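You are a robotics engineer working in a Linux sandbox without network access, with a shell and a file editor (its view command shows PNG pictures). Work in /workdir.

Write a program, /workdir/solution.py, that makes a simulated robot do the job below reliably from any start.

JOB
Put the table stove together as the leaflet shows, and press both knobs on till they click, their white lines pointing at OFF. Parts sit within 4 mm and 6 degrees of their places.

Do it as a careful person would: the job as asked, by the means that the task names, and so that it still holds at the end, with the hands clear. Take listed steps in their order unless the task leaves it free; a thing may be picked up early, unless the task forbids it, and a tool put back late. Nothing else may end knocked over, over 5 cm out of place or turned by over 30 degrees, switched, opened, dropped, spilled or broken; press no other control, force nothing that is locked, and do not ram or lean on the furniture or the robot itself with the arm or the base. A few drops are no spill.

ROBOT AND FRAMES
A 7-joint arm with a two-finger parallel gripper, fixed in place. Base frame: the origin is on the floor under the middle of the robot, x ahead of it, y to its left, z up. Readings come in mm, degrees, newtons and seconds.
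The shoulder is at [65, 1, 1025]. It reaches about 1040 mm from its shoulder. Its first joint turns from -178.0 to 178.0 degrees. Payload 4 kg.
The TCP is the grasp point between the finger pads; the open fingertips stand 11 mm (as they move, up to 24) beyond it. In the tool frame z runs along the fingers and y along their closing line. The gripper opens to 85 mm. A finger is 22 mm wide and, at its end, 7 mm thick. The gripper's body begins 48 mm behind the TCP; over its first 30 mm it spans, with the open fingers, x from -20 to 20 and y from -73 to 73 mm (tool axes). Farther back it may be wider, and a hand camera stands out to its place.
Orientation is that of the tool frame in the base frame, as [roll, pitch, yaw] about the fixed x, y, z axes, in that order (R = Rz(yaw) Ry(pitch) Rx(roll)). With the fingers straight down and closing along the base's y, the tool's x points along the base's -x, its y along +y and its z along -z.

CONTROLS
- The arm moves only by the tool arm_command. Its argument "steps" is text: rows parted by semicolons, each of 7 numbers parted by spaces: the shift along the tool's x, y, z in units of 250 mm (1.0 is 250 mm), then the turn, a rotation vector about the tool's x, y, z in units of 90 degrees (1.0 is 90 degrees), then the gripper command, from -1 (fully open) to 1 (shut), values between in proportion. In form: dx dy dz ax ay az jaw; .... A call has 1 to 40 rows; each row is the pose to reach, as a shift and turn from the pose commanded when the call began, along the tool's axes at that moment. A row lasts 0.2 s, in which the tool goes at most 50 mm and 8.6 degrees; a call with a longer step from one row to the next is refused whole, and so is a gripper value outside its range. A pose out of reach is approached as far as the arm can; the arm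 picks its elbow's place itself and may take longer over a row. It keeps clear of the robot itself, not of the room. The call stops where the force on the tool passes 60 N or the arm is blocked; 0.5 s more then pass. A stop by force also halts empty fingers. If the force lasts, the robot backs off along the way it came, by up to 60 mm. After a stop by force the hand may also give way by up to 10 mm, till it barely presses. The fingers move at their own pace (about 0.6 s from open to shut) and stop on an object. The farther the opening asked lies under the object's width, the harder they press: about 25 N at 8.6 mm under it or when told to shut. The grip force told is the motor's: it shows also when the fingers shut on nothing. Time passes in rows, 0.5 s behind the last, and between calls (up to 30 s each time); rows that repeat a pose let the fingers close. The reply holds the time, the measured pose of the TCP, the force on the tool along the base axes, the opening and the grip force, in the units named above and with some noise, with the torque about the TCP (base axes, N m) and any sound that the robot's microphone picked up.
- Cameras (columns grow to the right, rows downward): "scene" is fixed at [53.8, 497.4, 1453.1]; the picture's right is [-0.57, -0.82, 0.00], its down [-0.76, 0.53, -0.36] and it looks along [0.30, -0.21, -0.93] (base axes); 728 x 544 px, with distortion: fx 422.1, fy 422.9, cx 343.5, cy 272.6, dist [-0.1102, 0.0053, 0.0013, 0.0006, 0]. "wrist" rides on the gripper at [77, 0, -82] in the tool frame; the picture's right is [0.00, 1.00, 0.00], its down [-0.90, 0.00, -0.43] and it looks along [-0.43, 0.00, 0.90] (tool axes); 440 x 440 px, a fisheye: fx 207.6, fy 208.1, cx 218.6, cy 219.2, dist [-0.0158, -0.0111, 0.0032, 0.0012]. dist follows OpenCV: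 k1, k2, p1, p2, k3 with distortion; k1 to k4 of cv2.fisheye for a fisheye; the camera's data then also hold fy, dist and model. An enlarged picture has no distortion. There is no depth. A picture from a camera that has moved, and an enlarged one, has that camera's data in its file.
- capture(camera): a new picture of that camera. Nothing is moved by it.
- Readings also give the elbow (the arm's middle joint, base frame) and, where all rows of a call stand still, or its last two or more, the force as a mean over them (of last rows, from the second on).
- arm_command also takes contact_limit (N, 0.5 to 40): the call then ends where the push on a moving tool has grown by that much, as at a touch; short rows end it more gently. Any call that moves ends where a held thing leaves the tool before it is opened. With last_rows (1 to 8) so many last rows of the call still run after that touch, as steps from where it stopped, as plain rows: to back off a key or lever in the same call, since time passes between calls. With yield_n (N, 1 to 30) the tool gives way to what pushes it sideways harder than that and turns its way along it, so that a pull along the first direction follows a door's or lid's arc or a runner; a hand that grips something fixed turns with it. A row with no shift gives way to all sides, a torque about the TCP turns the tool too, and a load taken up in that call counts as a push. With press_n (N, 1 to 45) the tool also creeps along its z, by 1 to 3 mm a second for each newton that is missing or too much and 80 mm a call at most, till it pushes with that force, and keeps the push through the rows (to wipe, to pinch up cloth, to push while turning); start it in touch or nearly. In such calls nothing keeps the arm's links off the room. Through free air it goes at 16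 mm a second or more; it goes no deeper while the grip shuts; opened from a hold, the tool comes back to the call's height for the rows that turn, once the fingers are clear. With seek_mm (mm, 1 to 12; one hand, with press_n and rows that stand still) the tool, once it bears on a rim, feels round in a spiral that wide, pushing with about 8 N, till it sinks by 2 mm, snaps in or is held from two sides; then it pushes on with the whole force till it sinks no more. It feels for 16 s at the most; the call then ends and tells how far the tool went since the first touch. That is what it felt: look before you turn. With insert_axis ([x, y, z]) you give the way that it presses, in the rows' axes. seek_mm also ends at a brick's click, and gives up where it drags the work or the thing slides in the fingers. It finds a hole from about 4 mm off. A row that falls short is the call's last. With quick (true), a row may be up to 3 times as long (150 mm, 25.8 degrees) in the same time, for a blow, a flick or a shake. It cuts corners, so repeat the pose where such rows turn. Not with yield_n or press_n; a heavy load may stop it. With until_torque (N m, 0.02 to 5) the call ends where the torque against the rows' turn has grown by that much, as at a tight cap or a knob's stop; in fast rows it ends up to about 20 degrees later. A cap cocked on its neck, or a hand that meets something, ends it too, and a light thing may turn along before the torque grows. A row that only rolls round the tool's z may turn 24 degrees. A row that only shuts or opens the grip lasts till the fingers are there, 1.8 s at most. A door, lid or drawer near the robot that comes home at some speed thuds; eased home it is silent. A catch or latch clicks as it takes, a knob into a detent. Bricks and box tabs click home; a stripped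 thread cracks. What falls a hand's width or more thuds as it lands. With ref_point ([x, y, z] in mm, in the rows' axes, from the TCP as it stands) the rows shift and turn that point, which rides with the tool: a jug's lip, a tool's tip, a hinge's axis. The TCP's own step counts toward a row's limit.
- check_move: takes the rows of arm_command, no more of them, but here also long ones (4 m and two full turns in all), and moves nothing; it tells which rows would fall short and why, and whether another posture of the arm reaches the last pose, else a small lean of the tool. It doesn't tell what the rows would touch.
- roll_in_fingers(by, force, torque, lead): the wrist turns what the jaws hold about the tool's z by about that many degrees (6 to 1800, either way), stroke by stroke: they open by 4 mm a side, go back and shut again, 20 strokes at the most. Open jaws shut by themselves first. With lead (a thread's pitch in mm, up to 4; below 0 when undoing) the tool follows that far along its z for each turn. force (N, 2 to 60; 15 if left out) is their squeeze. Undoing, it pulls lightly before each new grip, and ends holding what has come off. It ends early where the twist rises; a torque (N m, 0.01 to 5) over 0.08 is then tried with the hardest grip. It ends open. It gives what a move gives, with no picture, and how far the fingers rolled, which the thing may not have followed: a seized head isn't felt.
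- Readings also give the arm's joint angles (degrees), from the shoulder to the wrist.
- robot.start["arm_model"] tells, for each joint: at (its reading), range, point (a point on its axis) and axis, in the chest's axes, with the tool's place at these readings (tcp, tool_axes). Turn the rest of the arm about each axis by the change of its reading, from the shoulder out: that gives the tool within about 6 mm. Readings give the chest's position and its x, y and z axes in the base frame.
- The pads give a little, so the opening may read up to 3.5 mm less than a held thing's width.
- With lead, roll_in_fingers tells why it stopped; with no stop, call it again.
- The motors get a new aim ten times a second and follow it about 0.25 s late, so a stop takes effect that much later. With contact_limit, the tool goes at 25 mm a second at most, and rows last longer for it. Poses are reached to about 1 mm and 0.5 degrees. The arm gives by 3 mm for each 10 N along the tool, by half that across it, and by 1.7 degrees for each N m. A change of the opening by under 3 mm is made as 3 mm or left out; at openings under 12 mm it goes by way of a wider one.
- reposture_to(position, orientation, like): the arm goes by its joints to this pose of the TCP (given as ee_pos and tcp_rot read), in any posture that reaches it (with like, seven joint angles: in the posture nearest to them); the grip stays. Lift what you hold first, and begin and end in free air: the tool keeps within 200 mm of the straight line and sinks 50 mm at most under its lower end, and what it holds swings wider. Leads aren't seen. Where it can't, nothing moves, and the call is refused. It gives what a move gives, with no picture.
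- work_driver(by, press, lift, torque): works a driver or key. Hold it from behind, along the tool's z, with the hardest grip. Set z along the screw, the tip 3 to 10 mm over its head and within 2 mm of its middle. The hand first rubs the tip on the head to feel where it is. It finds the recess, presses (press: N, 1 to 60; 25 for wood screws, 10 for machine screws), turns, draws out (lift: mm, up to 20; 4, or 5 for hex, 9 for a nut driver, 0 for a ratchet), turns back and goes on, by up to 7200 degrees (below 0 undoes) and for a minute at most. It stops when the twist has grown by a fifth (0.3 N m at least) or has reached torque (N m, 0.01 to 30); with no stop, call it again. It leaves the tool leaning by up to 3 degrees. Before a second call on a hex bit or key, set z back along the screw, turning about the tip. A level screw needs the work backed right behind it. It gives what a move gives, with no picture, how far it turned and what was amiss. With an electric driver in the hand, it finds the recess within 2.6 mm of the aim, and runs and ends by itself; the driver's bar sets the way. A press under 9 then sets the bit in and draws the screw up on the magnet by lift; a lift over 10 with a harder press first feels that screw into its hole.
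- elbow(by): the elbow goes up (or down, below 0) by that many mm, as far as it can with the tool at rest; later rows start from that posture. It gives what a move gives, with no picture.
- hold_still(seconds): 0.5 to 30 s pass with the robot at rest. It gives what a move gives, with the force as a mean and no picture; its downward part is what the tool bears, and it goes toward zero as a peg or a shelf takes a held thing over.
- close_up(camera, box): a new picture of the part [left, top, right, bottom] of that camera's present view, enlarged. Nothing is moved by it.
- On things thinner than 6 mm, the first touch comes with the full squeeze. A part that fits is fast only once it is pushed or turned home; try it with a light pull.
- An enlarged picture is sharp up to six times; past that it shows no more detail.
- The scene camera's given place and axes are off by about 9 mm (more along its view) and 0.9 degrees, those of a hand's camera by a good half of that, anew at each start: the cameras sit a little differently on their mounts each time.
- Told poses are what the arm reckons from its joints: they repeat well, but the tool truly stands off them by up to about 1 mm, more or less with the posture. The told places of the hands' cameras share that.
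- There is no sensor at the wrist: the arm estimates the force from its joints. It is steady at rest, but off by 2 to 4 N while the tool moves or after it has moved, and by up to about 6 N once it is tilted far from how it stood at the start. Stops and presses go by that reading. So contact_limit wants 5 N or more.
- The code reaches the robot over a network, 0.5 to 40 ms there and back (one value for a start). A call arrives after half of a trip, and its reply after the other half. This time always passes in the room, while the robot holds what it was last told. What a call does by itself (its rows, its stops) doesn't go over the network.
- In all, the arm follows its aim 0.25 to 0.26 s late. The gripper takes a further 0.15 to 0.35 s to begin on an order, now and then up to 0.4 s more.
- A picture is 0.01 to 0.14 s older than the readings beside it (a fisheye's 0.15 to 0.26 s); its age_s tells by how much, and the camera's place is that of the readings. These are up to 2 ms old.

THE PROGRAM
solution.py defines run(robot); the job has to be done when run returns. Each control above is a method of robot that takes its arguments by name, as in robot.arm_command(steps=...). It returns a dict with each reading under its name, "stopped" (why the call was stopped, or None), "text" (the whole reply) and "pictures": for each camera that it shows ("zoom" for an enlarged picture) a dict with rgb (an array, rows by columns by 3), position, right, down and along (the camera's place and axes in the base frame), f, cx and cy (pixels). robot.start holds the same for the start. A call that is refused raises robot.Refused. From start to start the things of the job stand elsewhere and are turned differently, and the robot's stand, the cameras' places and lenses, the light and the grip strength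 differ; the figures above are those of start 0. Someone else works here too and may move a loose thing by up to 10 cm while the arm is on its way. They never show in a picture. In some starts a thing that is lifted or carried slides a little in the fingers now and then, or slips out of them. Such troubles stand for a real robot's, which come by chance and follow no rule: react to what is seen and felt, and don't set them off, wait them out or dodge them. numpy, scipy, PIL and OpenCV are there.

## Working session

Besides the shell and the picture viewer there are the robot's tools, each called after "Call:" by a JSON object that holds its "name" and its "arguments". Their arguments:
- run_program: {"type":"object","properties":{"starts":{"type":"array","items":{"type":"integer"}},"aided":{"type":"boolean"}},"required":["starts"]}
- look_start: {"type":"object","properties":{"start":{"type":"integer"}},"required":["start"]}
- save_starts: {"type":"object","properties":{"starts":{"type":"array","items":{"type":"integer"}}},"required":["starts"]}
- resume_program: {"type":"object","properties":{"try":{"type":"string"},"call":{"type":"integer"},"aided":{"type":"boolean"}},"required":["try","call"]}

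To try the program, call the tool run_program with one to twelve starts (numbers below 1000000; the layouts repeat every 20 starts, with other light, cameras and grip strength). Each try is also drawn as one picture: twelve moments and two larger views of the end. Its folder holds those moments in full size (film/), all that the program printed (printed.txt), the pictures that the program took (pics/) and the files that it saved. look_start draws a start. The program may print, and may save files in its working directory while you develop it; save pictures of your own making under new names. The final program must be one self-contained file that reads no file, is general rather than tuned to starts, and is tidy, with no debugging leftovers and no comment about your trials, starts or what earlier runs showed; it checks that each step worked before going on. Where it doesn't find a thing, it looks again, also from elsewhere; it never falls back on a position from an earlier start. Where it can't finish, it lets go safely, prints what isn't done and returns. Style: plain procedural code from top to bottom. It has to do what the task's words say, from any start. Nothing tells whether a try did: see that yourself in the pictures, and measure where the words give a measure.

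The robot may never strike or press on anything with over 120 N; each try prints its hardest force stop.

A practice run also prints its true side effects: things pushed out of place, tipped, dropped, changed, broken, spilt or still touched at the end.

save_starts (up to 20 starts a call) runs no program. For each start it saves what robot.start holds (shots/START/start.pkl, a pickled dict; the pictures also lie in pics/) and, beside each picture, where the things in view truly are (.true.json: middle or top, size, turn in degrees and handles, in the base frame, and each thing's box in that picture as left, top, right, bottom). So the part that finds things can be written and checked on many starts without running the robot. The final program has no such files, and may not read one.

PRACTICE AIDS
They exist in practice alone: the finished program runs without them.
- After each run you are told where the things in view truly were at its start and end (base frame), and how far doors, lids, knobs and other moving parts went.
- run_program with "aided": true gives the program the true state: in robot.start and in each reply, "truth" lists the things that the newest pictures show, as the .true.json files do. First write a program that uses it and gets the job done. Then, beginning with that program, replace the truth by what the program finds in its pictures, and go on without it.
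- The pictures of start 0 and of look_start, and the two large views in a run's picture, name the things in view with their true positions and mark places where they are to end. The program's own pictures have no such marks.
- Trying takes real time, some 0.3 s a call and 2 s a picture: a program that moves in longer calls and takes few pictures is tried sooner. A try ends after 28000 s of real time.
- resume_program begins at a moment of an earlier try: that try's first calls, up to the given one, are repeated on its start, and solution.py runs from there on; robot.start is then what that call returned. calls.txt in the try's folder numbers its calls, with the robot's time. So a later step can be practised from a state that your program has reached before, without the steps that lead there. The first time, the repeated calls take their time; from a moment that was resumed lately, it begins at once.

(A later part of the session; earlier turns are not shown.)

```bash
cd /workdir && ls && wc -l src/* && cat build.sh && cat src/a_motion.py src/b_shapes.py
```

```text
__pycache__
a1.py
a2.py
a3.py
a4.py
an.py
build.sh
devlib.py
ds.py
dv.py
ex.py
m4.npy
mont.py
pics
runs
shots
solution.py
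src
start0
t_cal.py
t_hand.py
t_m.py
t_parts.py
t_r2.py
t_red.py
t_reg.py
t_s2.py
t_sup.py
t_surv.py
t_unw.py
v
  132 src/a_motion.py
  109 src/b_shapes.py
  164 src/c_vision.py
  241 src/d_look.py
  130 src/dev_aided.py
  350 src/e_job.py
   67 src/z_dev.py
 1193 total
#!/bin/bash
cd /workdir; cat src/a_motion.py src/b_shapes.py src/c_vision.py src/d_look.py src/e_job.py > solution.py
[ "$1" = final ] || cat src/z_dev.py $2 >> solution.py
python3 -m py_compile solution.py && wc -l solution.py
import cv2
import numpy as np
from scipy.optimize import least_squares
from scipy.spatial.transform import Rotation

UP = np.array([0.0, 0.0, 1.0])
WRIST_BACK = 310.0            # from the TCP back to the middle of the wrist
UPPER_ARM, FOREARM = 421.0, 314.0
REACH = (270.0, 712.0)        # comfortable distances from the shoulder to the wrist

state = {}                    # the hand, the camera's mount, the stove and the loose things, as last seen


# ---------------------------------------------------------------- geometry

def unit(angle):
    return np.array([np.cos(np.radians(angle)), np.sin(np.radians(angle)), 0.0])


def wrap(angle, period=360.0):
    return (angle + period / 2) % period - period / 2


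def angle_of(v):
    return np.degrees(np.arctan2(v[1], v[0]))


def turn(vector):
    return Rotation.from_rotvec(vector, degrees=True).as_matrix()


def spin(angle):
    return turn(UP * angle)


def level(axes):
    """The same axes, set upright by the shortest turn."""
    return turn(np.degrees(np.cross(axes[:, 2], UP))) @ axes


def outward(p):
    return angle_of(p - state["shoulder"])


def hand_axes(heading, lean):
    """Tool axes with the camera on the side of `heading` and the fingers leaning that way."""
    z = unit(heading) * np.sin(np.radians(lean)) - UP * np.cos(np.radians(lean))
    x = unit(heading) * np.cos(np.radians(lean)) + UP * np.sin(np.radians(lean))
    return np.column_stack([x, np.cross(z, x), z])


def heading_of(axes):
    return angle_of(np.cross(UP, axes[:, 1]))


def tip_length(gap):
    """How far the fingertips stand beyond the TCP at this opening."""
    return np.sqrt(57.15 ** 2 - (gap / 2 - 4.9) ** 2) - 32.9


def out_of_reach(p, axes):
    """By how much a pose is too far, too near, or sets the upper arm upright, where the elbow may swing round."""
    wrist = p - WRIST_BACK * axes[:, 2] - state["shoulder"]
    span = np.linalg.norm(wrist)
    bend = np.arccos(np.clip((UPPER_ARM ** 2 + span ** 2 - FOREARM ** 2) / (2 * UPPER_ARM * span), -1, 1))
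    slant = np.degrees(np.arccos(wrist[2] / span) - bend)
    return max(0.0, REACH[0] - span, span - REACH[1]) + 3 * max(0.0, 9 - slant)


# ---------------------------------------------------------------- moving

def note(reply):
    """Keep the readings of a reply."""
    state["p"] = np.array(reply["ee_pos"], float)
    state["R"] = Rotation.from_euler("xyz", reply["tcp_rot"], degrees=True).as_matrix()
    state["gap"] = reply["finger_gap"]
    state["force"] = np.array(reply["ft_force"], float)
    state["joints"] = reply["joint angles"]
    return reply


def send(robot, poses, **options):
    """Run through poses (position, axes), taken relative to the hand's measured pose."""
    p, R = state["p"], state["R"]
    rows = [[*(R.T @ (q - p) / 250), *(Rotation.from_matrix(R.T @ Q).as_rotvec(degrees=True) / 90), state["jaw"]]
            for q, Q in poses]
    steps = "; ".join(" ".join(f"{v:.6f}" for v in row) for row in rows)
    return note(robot.arm_command(steps=steps, **options))


def move(robot, p, axes=None, step=40.0, **options):
    """Go straight to a pose, turning the way round that the wrist allows. Returns why it stopped, or None."""
    axes = state["R"] if axes is None else axes
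    for _ in range(8):
        p0, R0 = state["p"], state["R"]
        twist0 = state["joints"][6] + wrap(heading_of(R0) - outward(p0) - state["joints"][6])
        twist1 = twist0 + wrap(heading_of(axes) - outward(p) - twist0)
        if abs(twist1) > max(186, abs(twist0) + 8):
            twist1 = wrap(twist1)
        swing = twist1 - twist0 + wrap(outward(p) - outward(p0))
        tilt = Rotation.from_matrix(R0.T @ spin(-swing) @ axes).as_rotvec(degrees=True)
        n = int(max(1, np.ceil(np.linalg.norm(p - p0) / step), np.ceil((abs(swing) + np.linalg.norm(tilt)) / 7.5)))
        poses = [(p0 + (p - p0) * s, spin(swing * s) @ R0 @ turn(tilt * s)) for s in np.arange(1, n + 1) / n]
        rows = 20 if abs(swing) > 120 else 40
        stopped = send(robot, poses[:rows], **options)["stopped"]
        if not stopped and np.linalg.norm(state["p"] - poses[:rows][-1][0]) > 6:
            stopped = "the arm falls short"
        if stopped or n <= rows:
            return stopped
    return "the hand does not get there"


def settle(robot, p, axes, within=0.35):
    """Trim away what the arm has fallen short of a pose close by."""
    for _ in range(3):
        off = Rotation.from_matrix(state["R"].T @ axes).magnitude()
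        if np.linalg.norm(p - state["p"]) < within and np.degrees(off) < 0.35:
            break
        stopped = move(robot, p, axes)
        if stopped:
            return stopped
    return None


def set_gap(robot, gap, wait=True):
    state["jaw"] = float(np.clip(1 - 2 * gap / 85, -1, 1))
    if wait:
        send(robot, [(state["p"], state["R"])] * 4)


def rest(robot):
    note(robot.hold_still(seconds=0.5))


# ---------------------------------------------------------------- shapes of the things, as edges seen from above
# An edge point has up to four places; the one that forms the outline from the camera is used. Its normal points
# away from the material, and its sign tells whether the picture gets brighter (+1) or darker (-1) that way.

def edge(base, normal, profile, sign):
    profile = np.array(list(profile) + [profile[-1]] * (4 - len(profile)), float)
    places = base[:, None] + normal[:, None] * profile[None, :, :1] + UP * profile[None, :, 1:]
    return places, normal, np.full(len(base), sign)


def circle(profile, sign=0, count=40, at=(0, 0)):
    """A round outline from (radius, height) pairs; negative radii make it the outline of a hole."""
    normal = np.array([unit(a) for a in np.arange(count) * 360 / count])
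    return edge(np.tile([*at, 0.0], (count, 1)), normal, profile, sign)


def line(facing, offset, span, heights, sign, count):
    """A straight edge that faces a direction, `offset` from the middle and reaching over `span` to its left."""
    base = np.outer(np.linspace(*span, count), unit(facing + 90))
    return edge(base, np.tile(unit(facing), (count, 1)), [(offset, z) for z in heights], sign)


def shape(channel, *edges):
    places, normals, signs = (np.concatenate(part) for part in zip(*edges))
    return {"channel": channel, "places": places, "normals": normals, "signs": signs}


def cup_shape(r):
    return shape("pale", circle([(8.85, 24.5)], 1, 48), circle([(r - 5.1, 31.15)], 0, 32),
                 circle([(r - 4.1, 32.15)], 0, 32), circle([(r, 31.6)], 0, 32))


def head_shape(r):
    ports = [circle([(0.72, 17)], 1, 4, unit(a)[:2] * (r - 3.4)) for a in range(0, 360, 10)]
    return shape("red", circle([(r, 14.8)], 0, 48), *ports)


def support_arm(a):
    return [line(a + 90, 2.4, (-70, -45), (56, 63.3), 1, 6), line(a - 90, 2.4, (45, 70), (56, 63.3), 1, 6),
            line(a, 89.9, (-1, 1), (63.3,), 1, 2)]


SUPPORT_RING = [circle([(79.6, 0), (79.6, 6)], 1, 48), circle([(-72.6, 0), (-72.6, 6)], 1, 48)]
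KNOB_SKIRT = circle([(19.9, -0.3), (19.9, 2.9)], 1, 48)
KNOB_LINE = [line(90, 1.4, (-15, -4), (26.1,), -1, 10), line(-90, 1.4, (4, 15), (26.1,), -1, 10),
             line(0, 16.25, (-0.6, 0.6), (26.1,), -1, 6), line(180, -2.8, (-0.6, 0.6), (26.1,), -1, 6)]
SHAPES = {
    "tray": shape("pale", circle([(69.9, 12.5)], 0, 48), circle([(68.3, 12.1)], 0, 48), circle([(62.8, 2.1)], 0, 48),
                  circle([(24.5, 11.9)], 0, 24), circle([(21, 12.3)], 0, 24)),
    "large cup": cup_shape(29.5),
    "small cup": cup_shape(23.5),
    "large head": head_shape(29.5),
    "small head": head_shape(23.5),
    "cap": shape("red", circle([(14, 7.6), (14, 16.7)], 1, 64)),
    "support": shape("red", *SUPPORT_RING, *[e for a in (0, 90, 180, 270) for e in support_arm(a)]),
    "knob": shape("red", KNOB_SKIRT, *KNOB_LINE),
}
FROM_AFAR = {
    "support": shape("red", *SUPPORT_RING),
    "tray": shape("pale", circle([(69.2, 12.3)], 0, 40), circle([(62.8, 2.1)], 0, 40), circle([(22.5, 12)], 0, 16)),
    "large head": shape("brass", circle([(29.5, 14.8)], -1, 32), circle([(-10, 18)], -1, 8)),
    "small head": shape("brass", circle([(23.5, 14.8)], -1, 32)),
    "large cup": shape("pale", circle([(8.85, 24.5)], 1, 24), circle([(24.9, 31.5)], 0, 24), circle([(29.5, 31.6)], 0, 16)),
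    "small cup": shape("pale", circle([(8.85, 24.5)], 1, 24), circle([(18.9, 31.5)], 0, 24), circle([(23.5, 31.6)], 0, 16)),
    "knob": shape("red", circle([(19.9, 0), (19.9, 2.9)], 1, 32)),
    "cap": shape("red", circle([(14, 7.6), (14, 16.7)], 1, 32)),
}

# The stove's frame lies in the middle of its top; x runs to the small burner and y from the knobs to OFF.
STOVE_HALF = np.array([260.0, 135.0])
STOVE_HEIGHT = 70.0
LARGE_BURNER, SMALL_BURNER = (-135.0, 29.7), (135.0, 29.7)
PANEL, LEFT_SPINDLE, RIGHT_SPINDLE = (0.0, -95.3), (-45.0, -95.3), (45.0, -95.3)


def dots(*spindles):
    return shape("pale", *[circle([(r, 0.2)], -1, 16, (x + dx, dy))
                           for x in spindles for r, dx, dy in ((4.95, -31.2, 1.95), (3.05, 0, -29.0))])


SHAPES["panel"] = dots(-45, 45)
SHAPES["dots"] = dots(0)
SHAPES["large tube"] = shape("pale", circle([(19, 13.8)], -1, 32), circle([(-15.5, 12.8)], -1, 32))
SHAPES["small tube"] = shape("pale", circle([(19, 13.8)], -1, 32), circle([(-12.4, 12.8)], -1, 32))
MARKS = [("panel", PANEL), ("large tube", LARGE_BURNER), ("small tube", SMALL_BURNER)]
STOVE_POSTS = [(LARGE_BURNER, 14, 19), (SMALL_BURNER, 14, 19), (LEFT_SPINDLE, 14, 3), (RIGHT_SPINDLE, 14, 3),
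               ((270, 80), -25, 14)]
RED_LENGTH = 499.0
WORK_HEIGHT = 800.0

SIZES = {"tray": (70, 12.5), "large cup": (29.5, 32), "small cup": (23.5, 32), "large head": (29.5, 19),
         "small head": (23.5, 19), "cap": (14, 19), "support": (90, 64), "knob": (20, 26),
         "panel": (82, 0), "dots": (36, 0), "large tube": (19, 14), "small tube": (19, 14)}
TURNS = {"large head": np.arange(0, 10, 1.5), "small head": np.arange(0, 10, 1.5), "support": np.arange(0, 90, 1.5),
         "knob": np.arange(0, 360, 4)}
GRIPS = {"tray": (48, 3.5), "large cup": (59, 17), "small cup": (47, 17), "large head": (59, 7), "small head": (47, 7),
         "cap": (28, 9), "support": (5, 48), "knob": (12, 11)}
SEATS = {"tray": (0, 14), "large cup": (2, 12), "small cup": (2, 12), "large head": (28, 7), "small head": (28, 7),
         "cap": (39, 9), "support": (0, 13), "knob": (1, 13)}
GOES_ON = {"tray": ("tube", 0), "large cup": ("tube", 0), "small cup": ("tube", 0), "large head": ("large cup", 2),
           "small head": ("small cup", 2), "cap": ("large head", 28), "support": ("tray", 0), "knob": ("dots", 0)}
OPENING = 15.0
SEATED = 2.8
SURVEY = [(-360, -10), (-330, -235), (0, -235), (330, -235), (360, -10)]
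STEPS = [("tray", LARGE_BURNER), ("tray", SMALL_BURNER), ("large cup", LARGE_BURNER), ("small cup", SMALL_BURNER),
         ("large head", LARGE_BURNER), ("small head", SMALL_BURNER), ("cap", LARGE_BURNER),
         ("support", LARGE_BURNER), ("support", SMALL_BURNER), ("knob", LEFT_SPINDLE), ("knob", RIGHT_SPINDLE)]
```

```bash
cd /workdir && cat src/c_vision.py src/d_look.py
```

```text
# ---------------------------------------------------------------- cameras

def project(cam, points):
    d = points - cam["position"]
    x, y, z = d @ cam["right"], d @ cam["down"], d @ cam["along"]
    if cam.get("model") == "fisheye":
        r = np.hypot(x, y) + 1e-9
        t = np.arctan2(r, z)
        scale = t * np.polyval([*cam["dist"][::-1], 1], t * t) / r
    else:
        scale = 1 / np.maximum(z, 1e-3)
        if cam.get("model") == "radial":
            r2 = (x * x + y * y) * scale ** 2
            scale = scale * np.where(r2 < 2.5, 1 + cam["dist"][0] * r2 + cam["dist"][1] * r2 * r2, 1e3)
    return np.stack([cam["cx"] + cam["f"] * x * scale, cam["cy"] + cam.get("fy", cam["f"]) * y * scale], -1)


def mounted(told, mount):
    """A hand camera's data, corrected by the shift and turn of its mount."""
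    axes = np.column_stack([told["right"], told["down"], told["along"]])
    right, down, along = (axes @ turn(mount[3:])).T
    return {**told, "position": told["position"] + axes @ mount[:3], "right": right, "down": down, "along": along}


def hand_view(picture):
    """A picture of the hand camera, with the pose of the hand that took it."""
    axes = np.column_stack([picture["right"], picture["down"], picture["along"]]) @ state["camera axes"].T
    hand = picture["position"] - axes @ state["camera at"]
    return {**mounted(picture, state["mount"]), "told": picture, "hand": (hand, axes), "gap": state["gap"], "slopes": {}}


def sample(image, uv):
    uv = np.clip(uv, -9, 9000).astype(np.float32)
    flat = uv.reshape(len(uv), -1, 2)
    return cv2.remap(image, flat[..., 0], flat[..., 1], cv2.INTER_LINEAR).reshape(uv.shape[:-1] + image.shape[2:])


def slopes(view, channel, blur):
    """Gradient of one colour channel, scaled so that a step of 10 percent gives about 1."""
    if (channel, blur) not in view["slopes"]:
        r, g, b = cv2.GaussianBlur(view["rgb"].astype(np.float32), (0, 0), 0.6).transpose(2, 0, 1) + 25
        image = {"red": np.log(r), "pale": np.log(g + b), "brass": np.log(g / b)}[channel]
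        image = cv2.GaussianBlur(image, (0, 0), blur) * 25 * float(np.hypot(blur, 1.1))
        view["slopes"][channel, blur] = np.dstack(np.gradient(image)[::-1])
    return view["slopes"][channel, blur]


def behind_hand(view, points):
    """Which points the fingers or the gripper hide from the hand camera."""
    p, R = view["hand"]
    eye, points = (view["position"] - p) @ R, (points - p) @ R
    tip, half = tip_length(view["gap"]), view["gap"] / 2
    z = np.linspace(-60, tip + 0.5, 40)
    share = (z - eye[2]) / np.maximum(points[:, 2:] - eye[2], 1)
    x, y = (abs(eye[k] + share * (points[:, k:k + 1] - eye[k])) for k in (0, 1))
    finger = (x < 12.5) & (y > half - 1) & (y < half + 9 + 0.5 * (tip - z))
    linkage = (z < tip - 38) & (x < 20) & (y > half * (z + 42) / 30 - 4) & (y < half + 36)
    return ((finger | linkage) & (share < 1.03)).any(1)


def behind_stove(view, points):
    """Which points the stove's body hides."""
    p, R = state["stove"]
    eye, points = (view["position"] - p) @ R, (points - p) @ R
    crossing = eye + (points - eye) * eye[2] / np.maximum(eye[2] - points[:, 2:], 1)
    return (points[:, 2] < -10) & (abs(crossing[:, :2]) < STOVE_HALF + 1).all(1)


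# ---------------------------------------------------------------- matching a shape to a picture

def outline(view, model, pose):
    """The model's edge points in sight: their places on the thing, normals in the picture, signs, pixels per mm."""
    p, R = pose
    places, normals = model["places"], model["normals"]
    sight = (view["position"] - p) @ R - places[:, 0]
    skew = (normals * sight).sum(1) / np.maximum(sight[:, 2], 1)
    pick = ((places * normals[:, None]).sum(2) - places[..., 2] * skew[:, None]).argmax(1)
    local = places[np.arange(len(pick)), pick]
    points = p + local @ R.T
    uv = project(view, points)
    along = project(view, points + np.cross(UP, normals) @ R.T) - uv
    across = along[:, ::-1] * [-1, 1] / (np.linalg.norm(along, axis=1)[:, None] + 1e-9)
    seen = (uv > 3).all(1) & (uv < np.array(view["rgb"].shape[1::-1]) - 4).all(1)
    seen &= ~behind_hand(view, points) & ~behind_stove(view, points)
    return local[seen], across[seen], model["signs"][seen], view["f"] / np.linalg.norm(p - view["position"])


def agreement(slope, across, signs):
    """From about 0 to 1: how well gradients bear out an edge with this normal and sign."""
    normal = slope[..., 0] * across[..., 0] + slope[..., 1] * across[..., 1]
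    tangent = abs(slope[..., 0] * across[..., 1] - slope[..., 1] * across[..., 0])
    strength = np.where(signs == 0, abs(normal), normal * signs)
    return np.maximum(strength - tangent, -0.3 * abs(normal)) / (abs(normal) + tangent + 0.7)


def scan(view, model, pose, shifts, step):
    """The model's score at a pose shifted by each of `shifts`, which lie `step` mm apart."""
    local, across, signs, scale = outline(view, model, pose)
    if len(local) < 0.3 * len(model["signs"]):
        return np.zeros(len(shifts))
    blur = max(0.75, round(2 * step * scale) / 4)
    uv = project(view, pose[0] + shifts[:, None] + local @ pose[1].T)
    score = agreement(sample(slopes(view, model["channel"], blur), uv), across, signs).sum(1)
    return score / max(len(local), 0.6 * len(model["signs"]))


def grid(reach, step):
    x, y = np.meshgrid(*[np.arange(-reach, reach + step / 2, step)] * 2)
    return np.column_stack([x.ravel(), y.ravel(), np.zeros(x.size)])


def best_of(view, model, poses, shifts, step):
    """The best of some poses, each shifted in every given way."""
    scores = np.array([scan(view, model, pose, shifts, step) for pose in poses]) - 0.002 * np.linalg.norm(shifts, axis=1)
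    i, j = np.unravel_index(scores.argmax(), scores.shape)
    return poses[i][0] + shifts[j], poses[i][1]


def search(view, model, pose, reach, step=1.0, depths=(0,), turns=(0,)):
    """The best pose within `reach` mm to the sides, at some depths along the line of sight and some turns."""
    sight = (pose[0] - view["position"]) / np.linalg.norm(pose[0] - view["position"])
    poses = [(pose[0] + depth * sight, spin(a) @ pose[1]) for depth in depths for a in turns]
    return best_of(view, model, poses, grid(reach, step), step)


def match(view, model, pose, reach):
    """Find each edge point in the picture within `reach` mm: its place on the thing, pixel, normal, and if found."""
    local, across, signs, scale = outline(view, model, pose)
    if len(local) == 0:
        return local, across, across, signs > 0, scale
    reach = max(reach * scale, 1.5)
    offsets = np.arange(-reach - 1, reach + 1.01, 0.25)
    uv = project(view, pose[0] + local @ pose[1].T)
    slope = sample(slopes(view, model["channel"], 1.0), uv[:, None] + offsets[:, None] * across[:, None])
    normal = (slope * across[:, None]).sum(2)
    strength = cv2.blur(np.where(signs[:, None] == 0, abs(normal), normal * signs[:, None]), (3, 1))
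    peak = (strength > np.roll(strength, 1, 1)) & (strength >= np.roll(strength, -1, 1)) & (abs(offsets) <= reach)
    merit = peak * agreement(slope, across[:, None], signs[:, None]) * (1 - 0.4 * (offsets / reach) ** 2)
    best = merit.argmax(1)
    return local, uv + offsets[best, None] * across, across, merit.max(1) > 0.2, scale


def misfit(cam, pose, local, uv, across, scale):
    return ((project(cam, pose[0] + local @ pose[1].T) - uv) * across).sum(1) / scale


def refine(view, model, pose, slack, frame=np.eye(3)):
    """Fit a pose to the edges, shifting and turning it along the axes of `frame` by about `slack` (mm and degrees).
    Returns the pose and the share of the edge points that were found in place."""
    def posed(x):
        d = x * np.array(slack)
        return pose[0] + frame @ d[:3], turn(frame @ d[3:]) @ pose[1]

    x = np.zeros(6)
    for reach in (2.0, 1.2, 0.7):
        local, uv, across, found, scale = match(view, model, posed(x), reach)
        if found.sum() < 8:
            return pose, 0.0
        data = local[found], uv[found], across[found], scale
        x = least_squares(lambda x: np.r_[misfit(view, posed(x), *data), 0.5 * x], x, loss="soft_l1", f_scale=0.2).x
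    found = match(view, model, posed(x), 0.6)[3]
    return posed(x), found.sum() / max(len(found), 0.3 * len(model["signs"]))


# ---------------------------------------------------------------- looking

def look(robot, at=None, radius=0.0):
    """A picture of the hand camera: the whole of it, or an enlargement of a ball round a point."""
    if at is not None:
        axes = state["R"] @ state["camera axes"]
        lens = mounted({**state["lens"], "position": state["p"] + state["R"] @ state["camera at"],
                        **dict(zip(("right", "down", "along"), axes.T))}, state["mount"])
        sides = np.cross(at - lens["position"], axes.T[:2])
        sides *= radius / np.linalg.norm(sides, axis=1)[:, None]
        uv = project(lens, at + np.vstack([sides, -sides]))
        middle, half = (uv.min(0) + uv.max(0)) / 2, max(37, np.ptp(uv, axis=0).max() / 2)
        size = np.array(lens["rgb"].shape[1::-1])
        if np.linalg.norm(middle - size / 2) + half < 0.55 * size[0] and half < 0.36 * size[0]:
            box = [int(v) for v in (*np.maximum(middle - half, 0), *np.minimum(middle + half, size))]
            return hand_view(robot.close_up(camera="wrist", box=box)["pictures"]["zoom"])
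    return hand_view(robot.capture(camera="wrist")["pictures"]["wrist"])


def look_at(robot, kind, pose, margin=6.0):
    radius, height = SIZES[kind]
    return look(robot, pose[0] + pose[1][:, 2] * height / 2, np.hypot(radius, height / 2) + margin)


def unwind(robot):
    """If the elbow has swung round so that joints near their ends, put the arm back into its plain posture."""
    if abs(state["joints"][2]) > 55:
        p = beside_stove(0, -100, 260)
        move(robot, np.array([*state["p"][:2], p[2]]))
        angles = Rotation.from_matrix(hand_axes(state["away"], 0)).as_euler("xyz", degrees=True)
        note(robot.reposture_to(position=p.tolist(), orientation=angles.tolist(), like=[outward(p), 25, 0, 70, 0, 85, 0]))


def travel(robot, p, axes):
    """Take the empty hand to a pose over the top of everything that can stand on the stove."""
    unwind(robot)
    z = state["stove"][0][2] + 120
    stopped = state["p"][2] < z - 5 and move(robot, np.array([*state["p"][:2], z]))
    stopped = stopped or move(robot, np.array([*p[:2], max(z, p[2])]), axes)
    stopped = stopped or (p[2] < z and move(robot, p, axes, step=25))
    rest(robot)
    return stopped


def face(robot, at, distance, heading, lean):
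    """Bring the hand camera to look at a point, leaning the hand as near to `lean` as the arm's reach allows."""
    def pose(lean):
        axes = hand_axes(heading, lean)
        return at - axes @ (distance * state["camera axes"][:, 2] + state["camera at"]), axes

    return travel(robot, *pose(min(range(-10, 50, 5), key=lambda a: abs(a - lean) + out_of_reach(*pose(a)))))


def measure(robot, kind, pose, reach, turns=None, tilt=1e-3):
    """Find a thing that stands within `reach` mm of a pose. Returns its pose and the share of its edges found."""
    view = look_at(robot, kind, pose, reach)
    turns = TURNS.get(kind, (0,)) if turns is None else turns
    if kind in FROM_AFAR:
        pose, reach = search(view, FROM_AFAR[kind], pose, reach, 1.5), 2.1
    pose = search(view, SHAPES[kind], pose, reach, 0.7, (-3, 0, 3), turns)
    return refine(view, SHAPES[kind], pose, (4, 4, 2, tilt, tilt, 3 if kind in TURNS else 1e-3))


# ---------------------------------------------------------------- the stove and the camera's mount

def on_stove(at, z=0.0, yaw=0.0):
    p, R = state["stove"]
    return p + R @ np.array([*at, z]), R @ spin(yaw)


def set_stove(p, yaw):
    """Keep the stove's pose, and the direction square to it that leads away from the robot."""
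    state["stove"] = p, spin(yaw)
    state["away"] = outward(p) + wrap(yaw + 90 - outward(p), 180)


def beside_stove(right, away, z):
    return state["stove"][0] + unit(state["away"] - 90) * right + unit(state["away"]) * away + UP * z


def red_patch(view, z):
    """The largest red patch that a picture shows at this height: its middle, direction, length and width."""
    points = UP * z + grid(1100, 4)
    side = int(np.sqrt(len(points)))
    sight = points - view["position"]
    r, g, b = sample(view["rgb"], project(view, points).reshape(side, side, 2)).reshape(-1, 3).T + 5.0
    red = (r > 1.5 * g) & (g < 1.3 * b) & (sight @ view["along"] > 0.45 * np.linalg.norm(sight, axis=1))
    brush = cv2.getStructuringElement(cv2.MORPH_ELLIPSE, (11, 11))
    count, labels = cv2.connectedComponents(cv2.morphologyEx(red.astype(np.uint8).reshape(side, side), cv2.MORPH_OPEN, brush))
    if count < 2:
        return None
    largest = labels.ravel() == 1 + np.bincount(labels.ravel())[1:].argmax()
    middle, size, angle = cv2.minAreaRect(points[largest, :2].astype(np.float32))
    return np.array([*middle, z]), angle + 90 * (size[1] > size[0]), max(size) + 4, min(size) + 4


def see_stove(robot):
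    """From above the stove, take its pose from its red top, and tell its front by the white dots round the spindles."""
    view = look(robot)
    patch = red_patch(view, state["stove"][0][2])
    if patch is None:
        return False
    middle, yaw, length, width = patch
    whole = 1.7 < length / width < 2.0 and 0.7 < length / RED_LENGTH < 1.4
    middle = view["position"] + (middle - view["position"]) * (RED_LENGTH / length if whole else 1)
    for way in (yaw, yaw + 180):
        set_stove(middle, way)
        view = look_at(robot, "panel", on_stove(PANEL), 25)
        pose = search(view, SHAPES["panel"], on_stove(PANEL), 25, 1.5, (-16, -8, 0, 8, 16), (-2, 0, 2))
        (p, R), quality = refine(view, SHAPES["panel"], pose, (5, 5, 10, 1e-3, 1e-3, 3))
        if whole and quality > 0.7:
            set_stove(p - R @ np.array([*PANEL, 0]), angle_of(R[:, 0]))
            return True
    return False


def find_stove(robot):
    """Go where the scene camera, or else the hand camera, shows a large red patch, and make sure of it."""
    for bearing in (None, None, 45, 0, 90, -45, 135, -90):
        if bearing is None:
            view = robot.capture(camera="scene")["pictures"]["scene"]
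        else:
            move(robot, state["shoulder"] + unit(bearing) * 550 + UP * 50, hand_axes(bearing, 20))
            rest(robot)
            view = look(robot)
        patch = red_patch(view, WORK_HEIGHT)
        if patch is None or patch[2] < 200:
            continue
        set_stove(*patch[:2])
        for right, away in ((0, -70), (0, -70), (70, -40), (-70, -100)):
            spot = beside_stove(right, away, 0)
            move(robot, np.array([*spot[:2], WORK_HEIGHT + 250]), hand_axes(state["away"], 12))
            rest(robot)
            if see_stove(robot):
                return True
    return False


def calibrate(robot):
    """Look at the stove's dots and tubes from all round, and solve for the stove's pose and the camera's mount."""
    guess = np.r_[state["mount"], state["stove"][0], angle_of(state["stove"][1][:, 0])]
    sightings = []

    def residuals(x):
        errors = [misfit(mounted(told, x[:6]), (x[6:9], spin(x[9])), *edges) * 6 / np.sqrt(len(edges[0]))
                  for told, edges in sightings]
        return np.concatenate(errors + [(x - guess) / (6, 6, 6, 0.7, 0.7, 0.7, 20, 20, 20, 5)])

    for twist, lean, back, distance in ((0, 25, 60, 230), (0, 45, 0, 260), (0, -5, 150, 200), (-90, 10, 110, 200),
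                                        (90, 10, 110, 200), (165, 0, 130, 220)):
        face(robot, beside_stove(0, -back, 0), distance, state["away"] + twist, lean)
        for kind, at in MARKS:
            view = look_at(robot, kind, on_stove(at), 14)
            pose = search(view, SHAPES[kind], on_stove(at), 18, 1.0, range(-18, 19, 6))
            pose, quality = refine(view, SHAPES[kind], pose, (5, 5, 5, 1e-3, 1e-3, 3 if kind == "panel" else 1e-3))
            if quality > 0.75:
                local, uv, across, found, scale = match(view, SHAPES[kind], pose, 0.6)
                sightings.append((view["told"], (local[found] + [*at, 0], uv[found], across[found], scale)))
        solution = least_squares(residuals, guess)
        while np.sum(solution.fun ** 2) > 36 * len(sightings) + 40:
            ends = np.cumsum([0] + [len(edges[0]) for _, edges in sightings])
            sightings.pop(int(np.argmax([np.sum(solution.fun[a:b] ** 2) for a, b in zip(ends, ends[1:])])))
            solution = least_squares(residuals, guess)
        state["mount"] = solution.x[:6]
        set_stove(solution.x[6:9], solution.x[9])
    return len(sightings) >= 9


# ---------------------------------------------------------------- the loose parts

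def apart(a, b):
    return np.linalg.norm((a["pose"][0] - b["pose"][0])[:2]) > 0.8 * (SIZES[a["kind"]][0] + SIZES[b["kind"]][0])


def in_sight(view, thing, reach):
    """Whether a thing lies within `reach` of the point under the camera, with little of it hidden."""
    model = FROM_AFAR[thing["kind"]]
    near = np.linalg.norm((thing["pose"][0] - view["position"])[:2]) < reach
    return near and len(outline(view, model, thing["pose"])[0]) > 0.75 * len(model["signs"])


def look_around(robot, fallen=None):
    """Bring the list of loose parts up to date with what lies under the camera. A part of the kind `fallen` is
    sought on top of the stove as well."""
    view = look(robot)
    below = np.array([*view["position"][:2], state["stove"][0][2] - STOVE_HEIGHT])
    reach = 0.85 * (view["position"][2] - below[2])
    seen = []
    for tile in below + grid(reach + 25, 50):
        if np.linalg.norm(tile - below) > reach + 45:
            continue
        inside = (abs((tile - state["stove"][0]) @ state["stove"][1])[:2] < STOVE_HALF).all()
        tries = [(kind, tile) for kind in FROM_AFAR] + [(fallen, tile + UP * STOVE_HEIGHT)] * bool(fallen and inside)
        for kind, p in tries:
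            for span, step in ((25, 2.5), (3, 1.0)):
                scores = scan(view, FROM_AFAR[kind], (p, np.eye(3)), grid(span, step), step)
                p = p + grid(span, step)[scores.argmax()]
                if scores.max() < 0.25:
                    break
            seen.append({"kind": kind, "pose": (p, np.eye(3)), "score": scores.max()})
    burners = [on_stove(at)[0] for at in (LARGE_BURNER, SMALL_BURNER)]
    seen = [thing for thing in seen if thing["score"] > 0.47
            and np.linalg.norm(thing["pose"][0] - burners, axis=1).min() > 15]
    earlier = [thing for thing in state["loose"] if not in_sight(view, thing, reach - 15)]
    kept = []
    for thing in sorted(seen, key=lambda thing: -thing["score"]):
        if all(apart(thing, other) for other in kept):
            kept.append(thing)
    kept = [thing for thing in kept if in_sight(view, thing, reach)]
    for thing in kept:
        if thing["kind"] in ("support", "knob"):
            thing["pose"] = search(view, SHAPES[thing["kind"]], thing["pose"], 2, 2.0, turns=TURNS[thing["kind"]][::2])
    state["loose"] = []
    for thing in sorted(kept + earlier, key=lambda thing: -thing["score"]):
        if all(apart(thing, other) for other in state["loose"]):
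            state["loose"].append(thing)


def look_down(robot, at, heading=None, fallen=None):
    at = np.array([*at[:2], state["stove"][0][2] - STOVE_HEIGHT])
    face(robot, at + UP * 310, 0, state["away"] if heading is None else heading, 15)
    look_around(robot, fallen)


def known(kind):
    return sorted((thing for thing in state["loose"] if thing["kind"] == kind), key=lambda thing: -thing["score"])


def seek_part(robot, kind, last):
    """Look for a part until one is known: round where it was last, all over the table, then from other sides."""
    spots = [] if last is None else [(last - unit(state["away"]) * 50, 0)]
    spots += [(beside_stove(*at, 0), 0) for at in SURVEY + [(0, -40)]]
    spots += [(beside_stove(right, away, 0), twist) for right, away, twist in
              ((-180, -310, 0), (180, -310, 0), (0, -200, 90), (-300, -200, -70), (300, -200, 70), (-340, 90, -30), (340, 90, 30))]
    for spot, twist in spots:
        if known(kind):
            break
        look_down(robot, spot, state["away"] + twist, kind)
    return known(kind)
```

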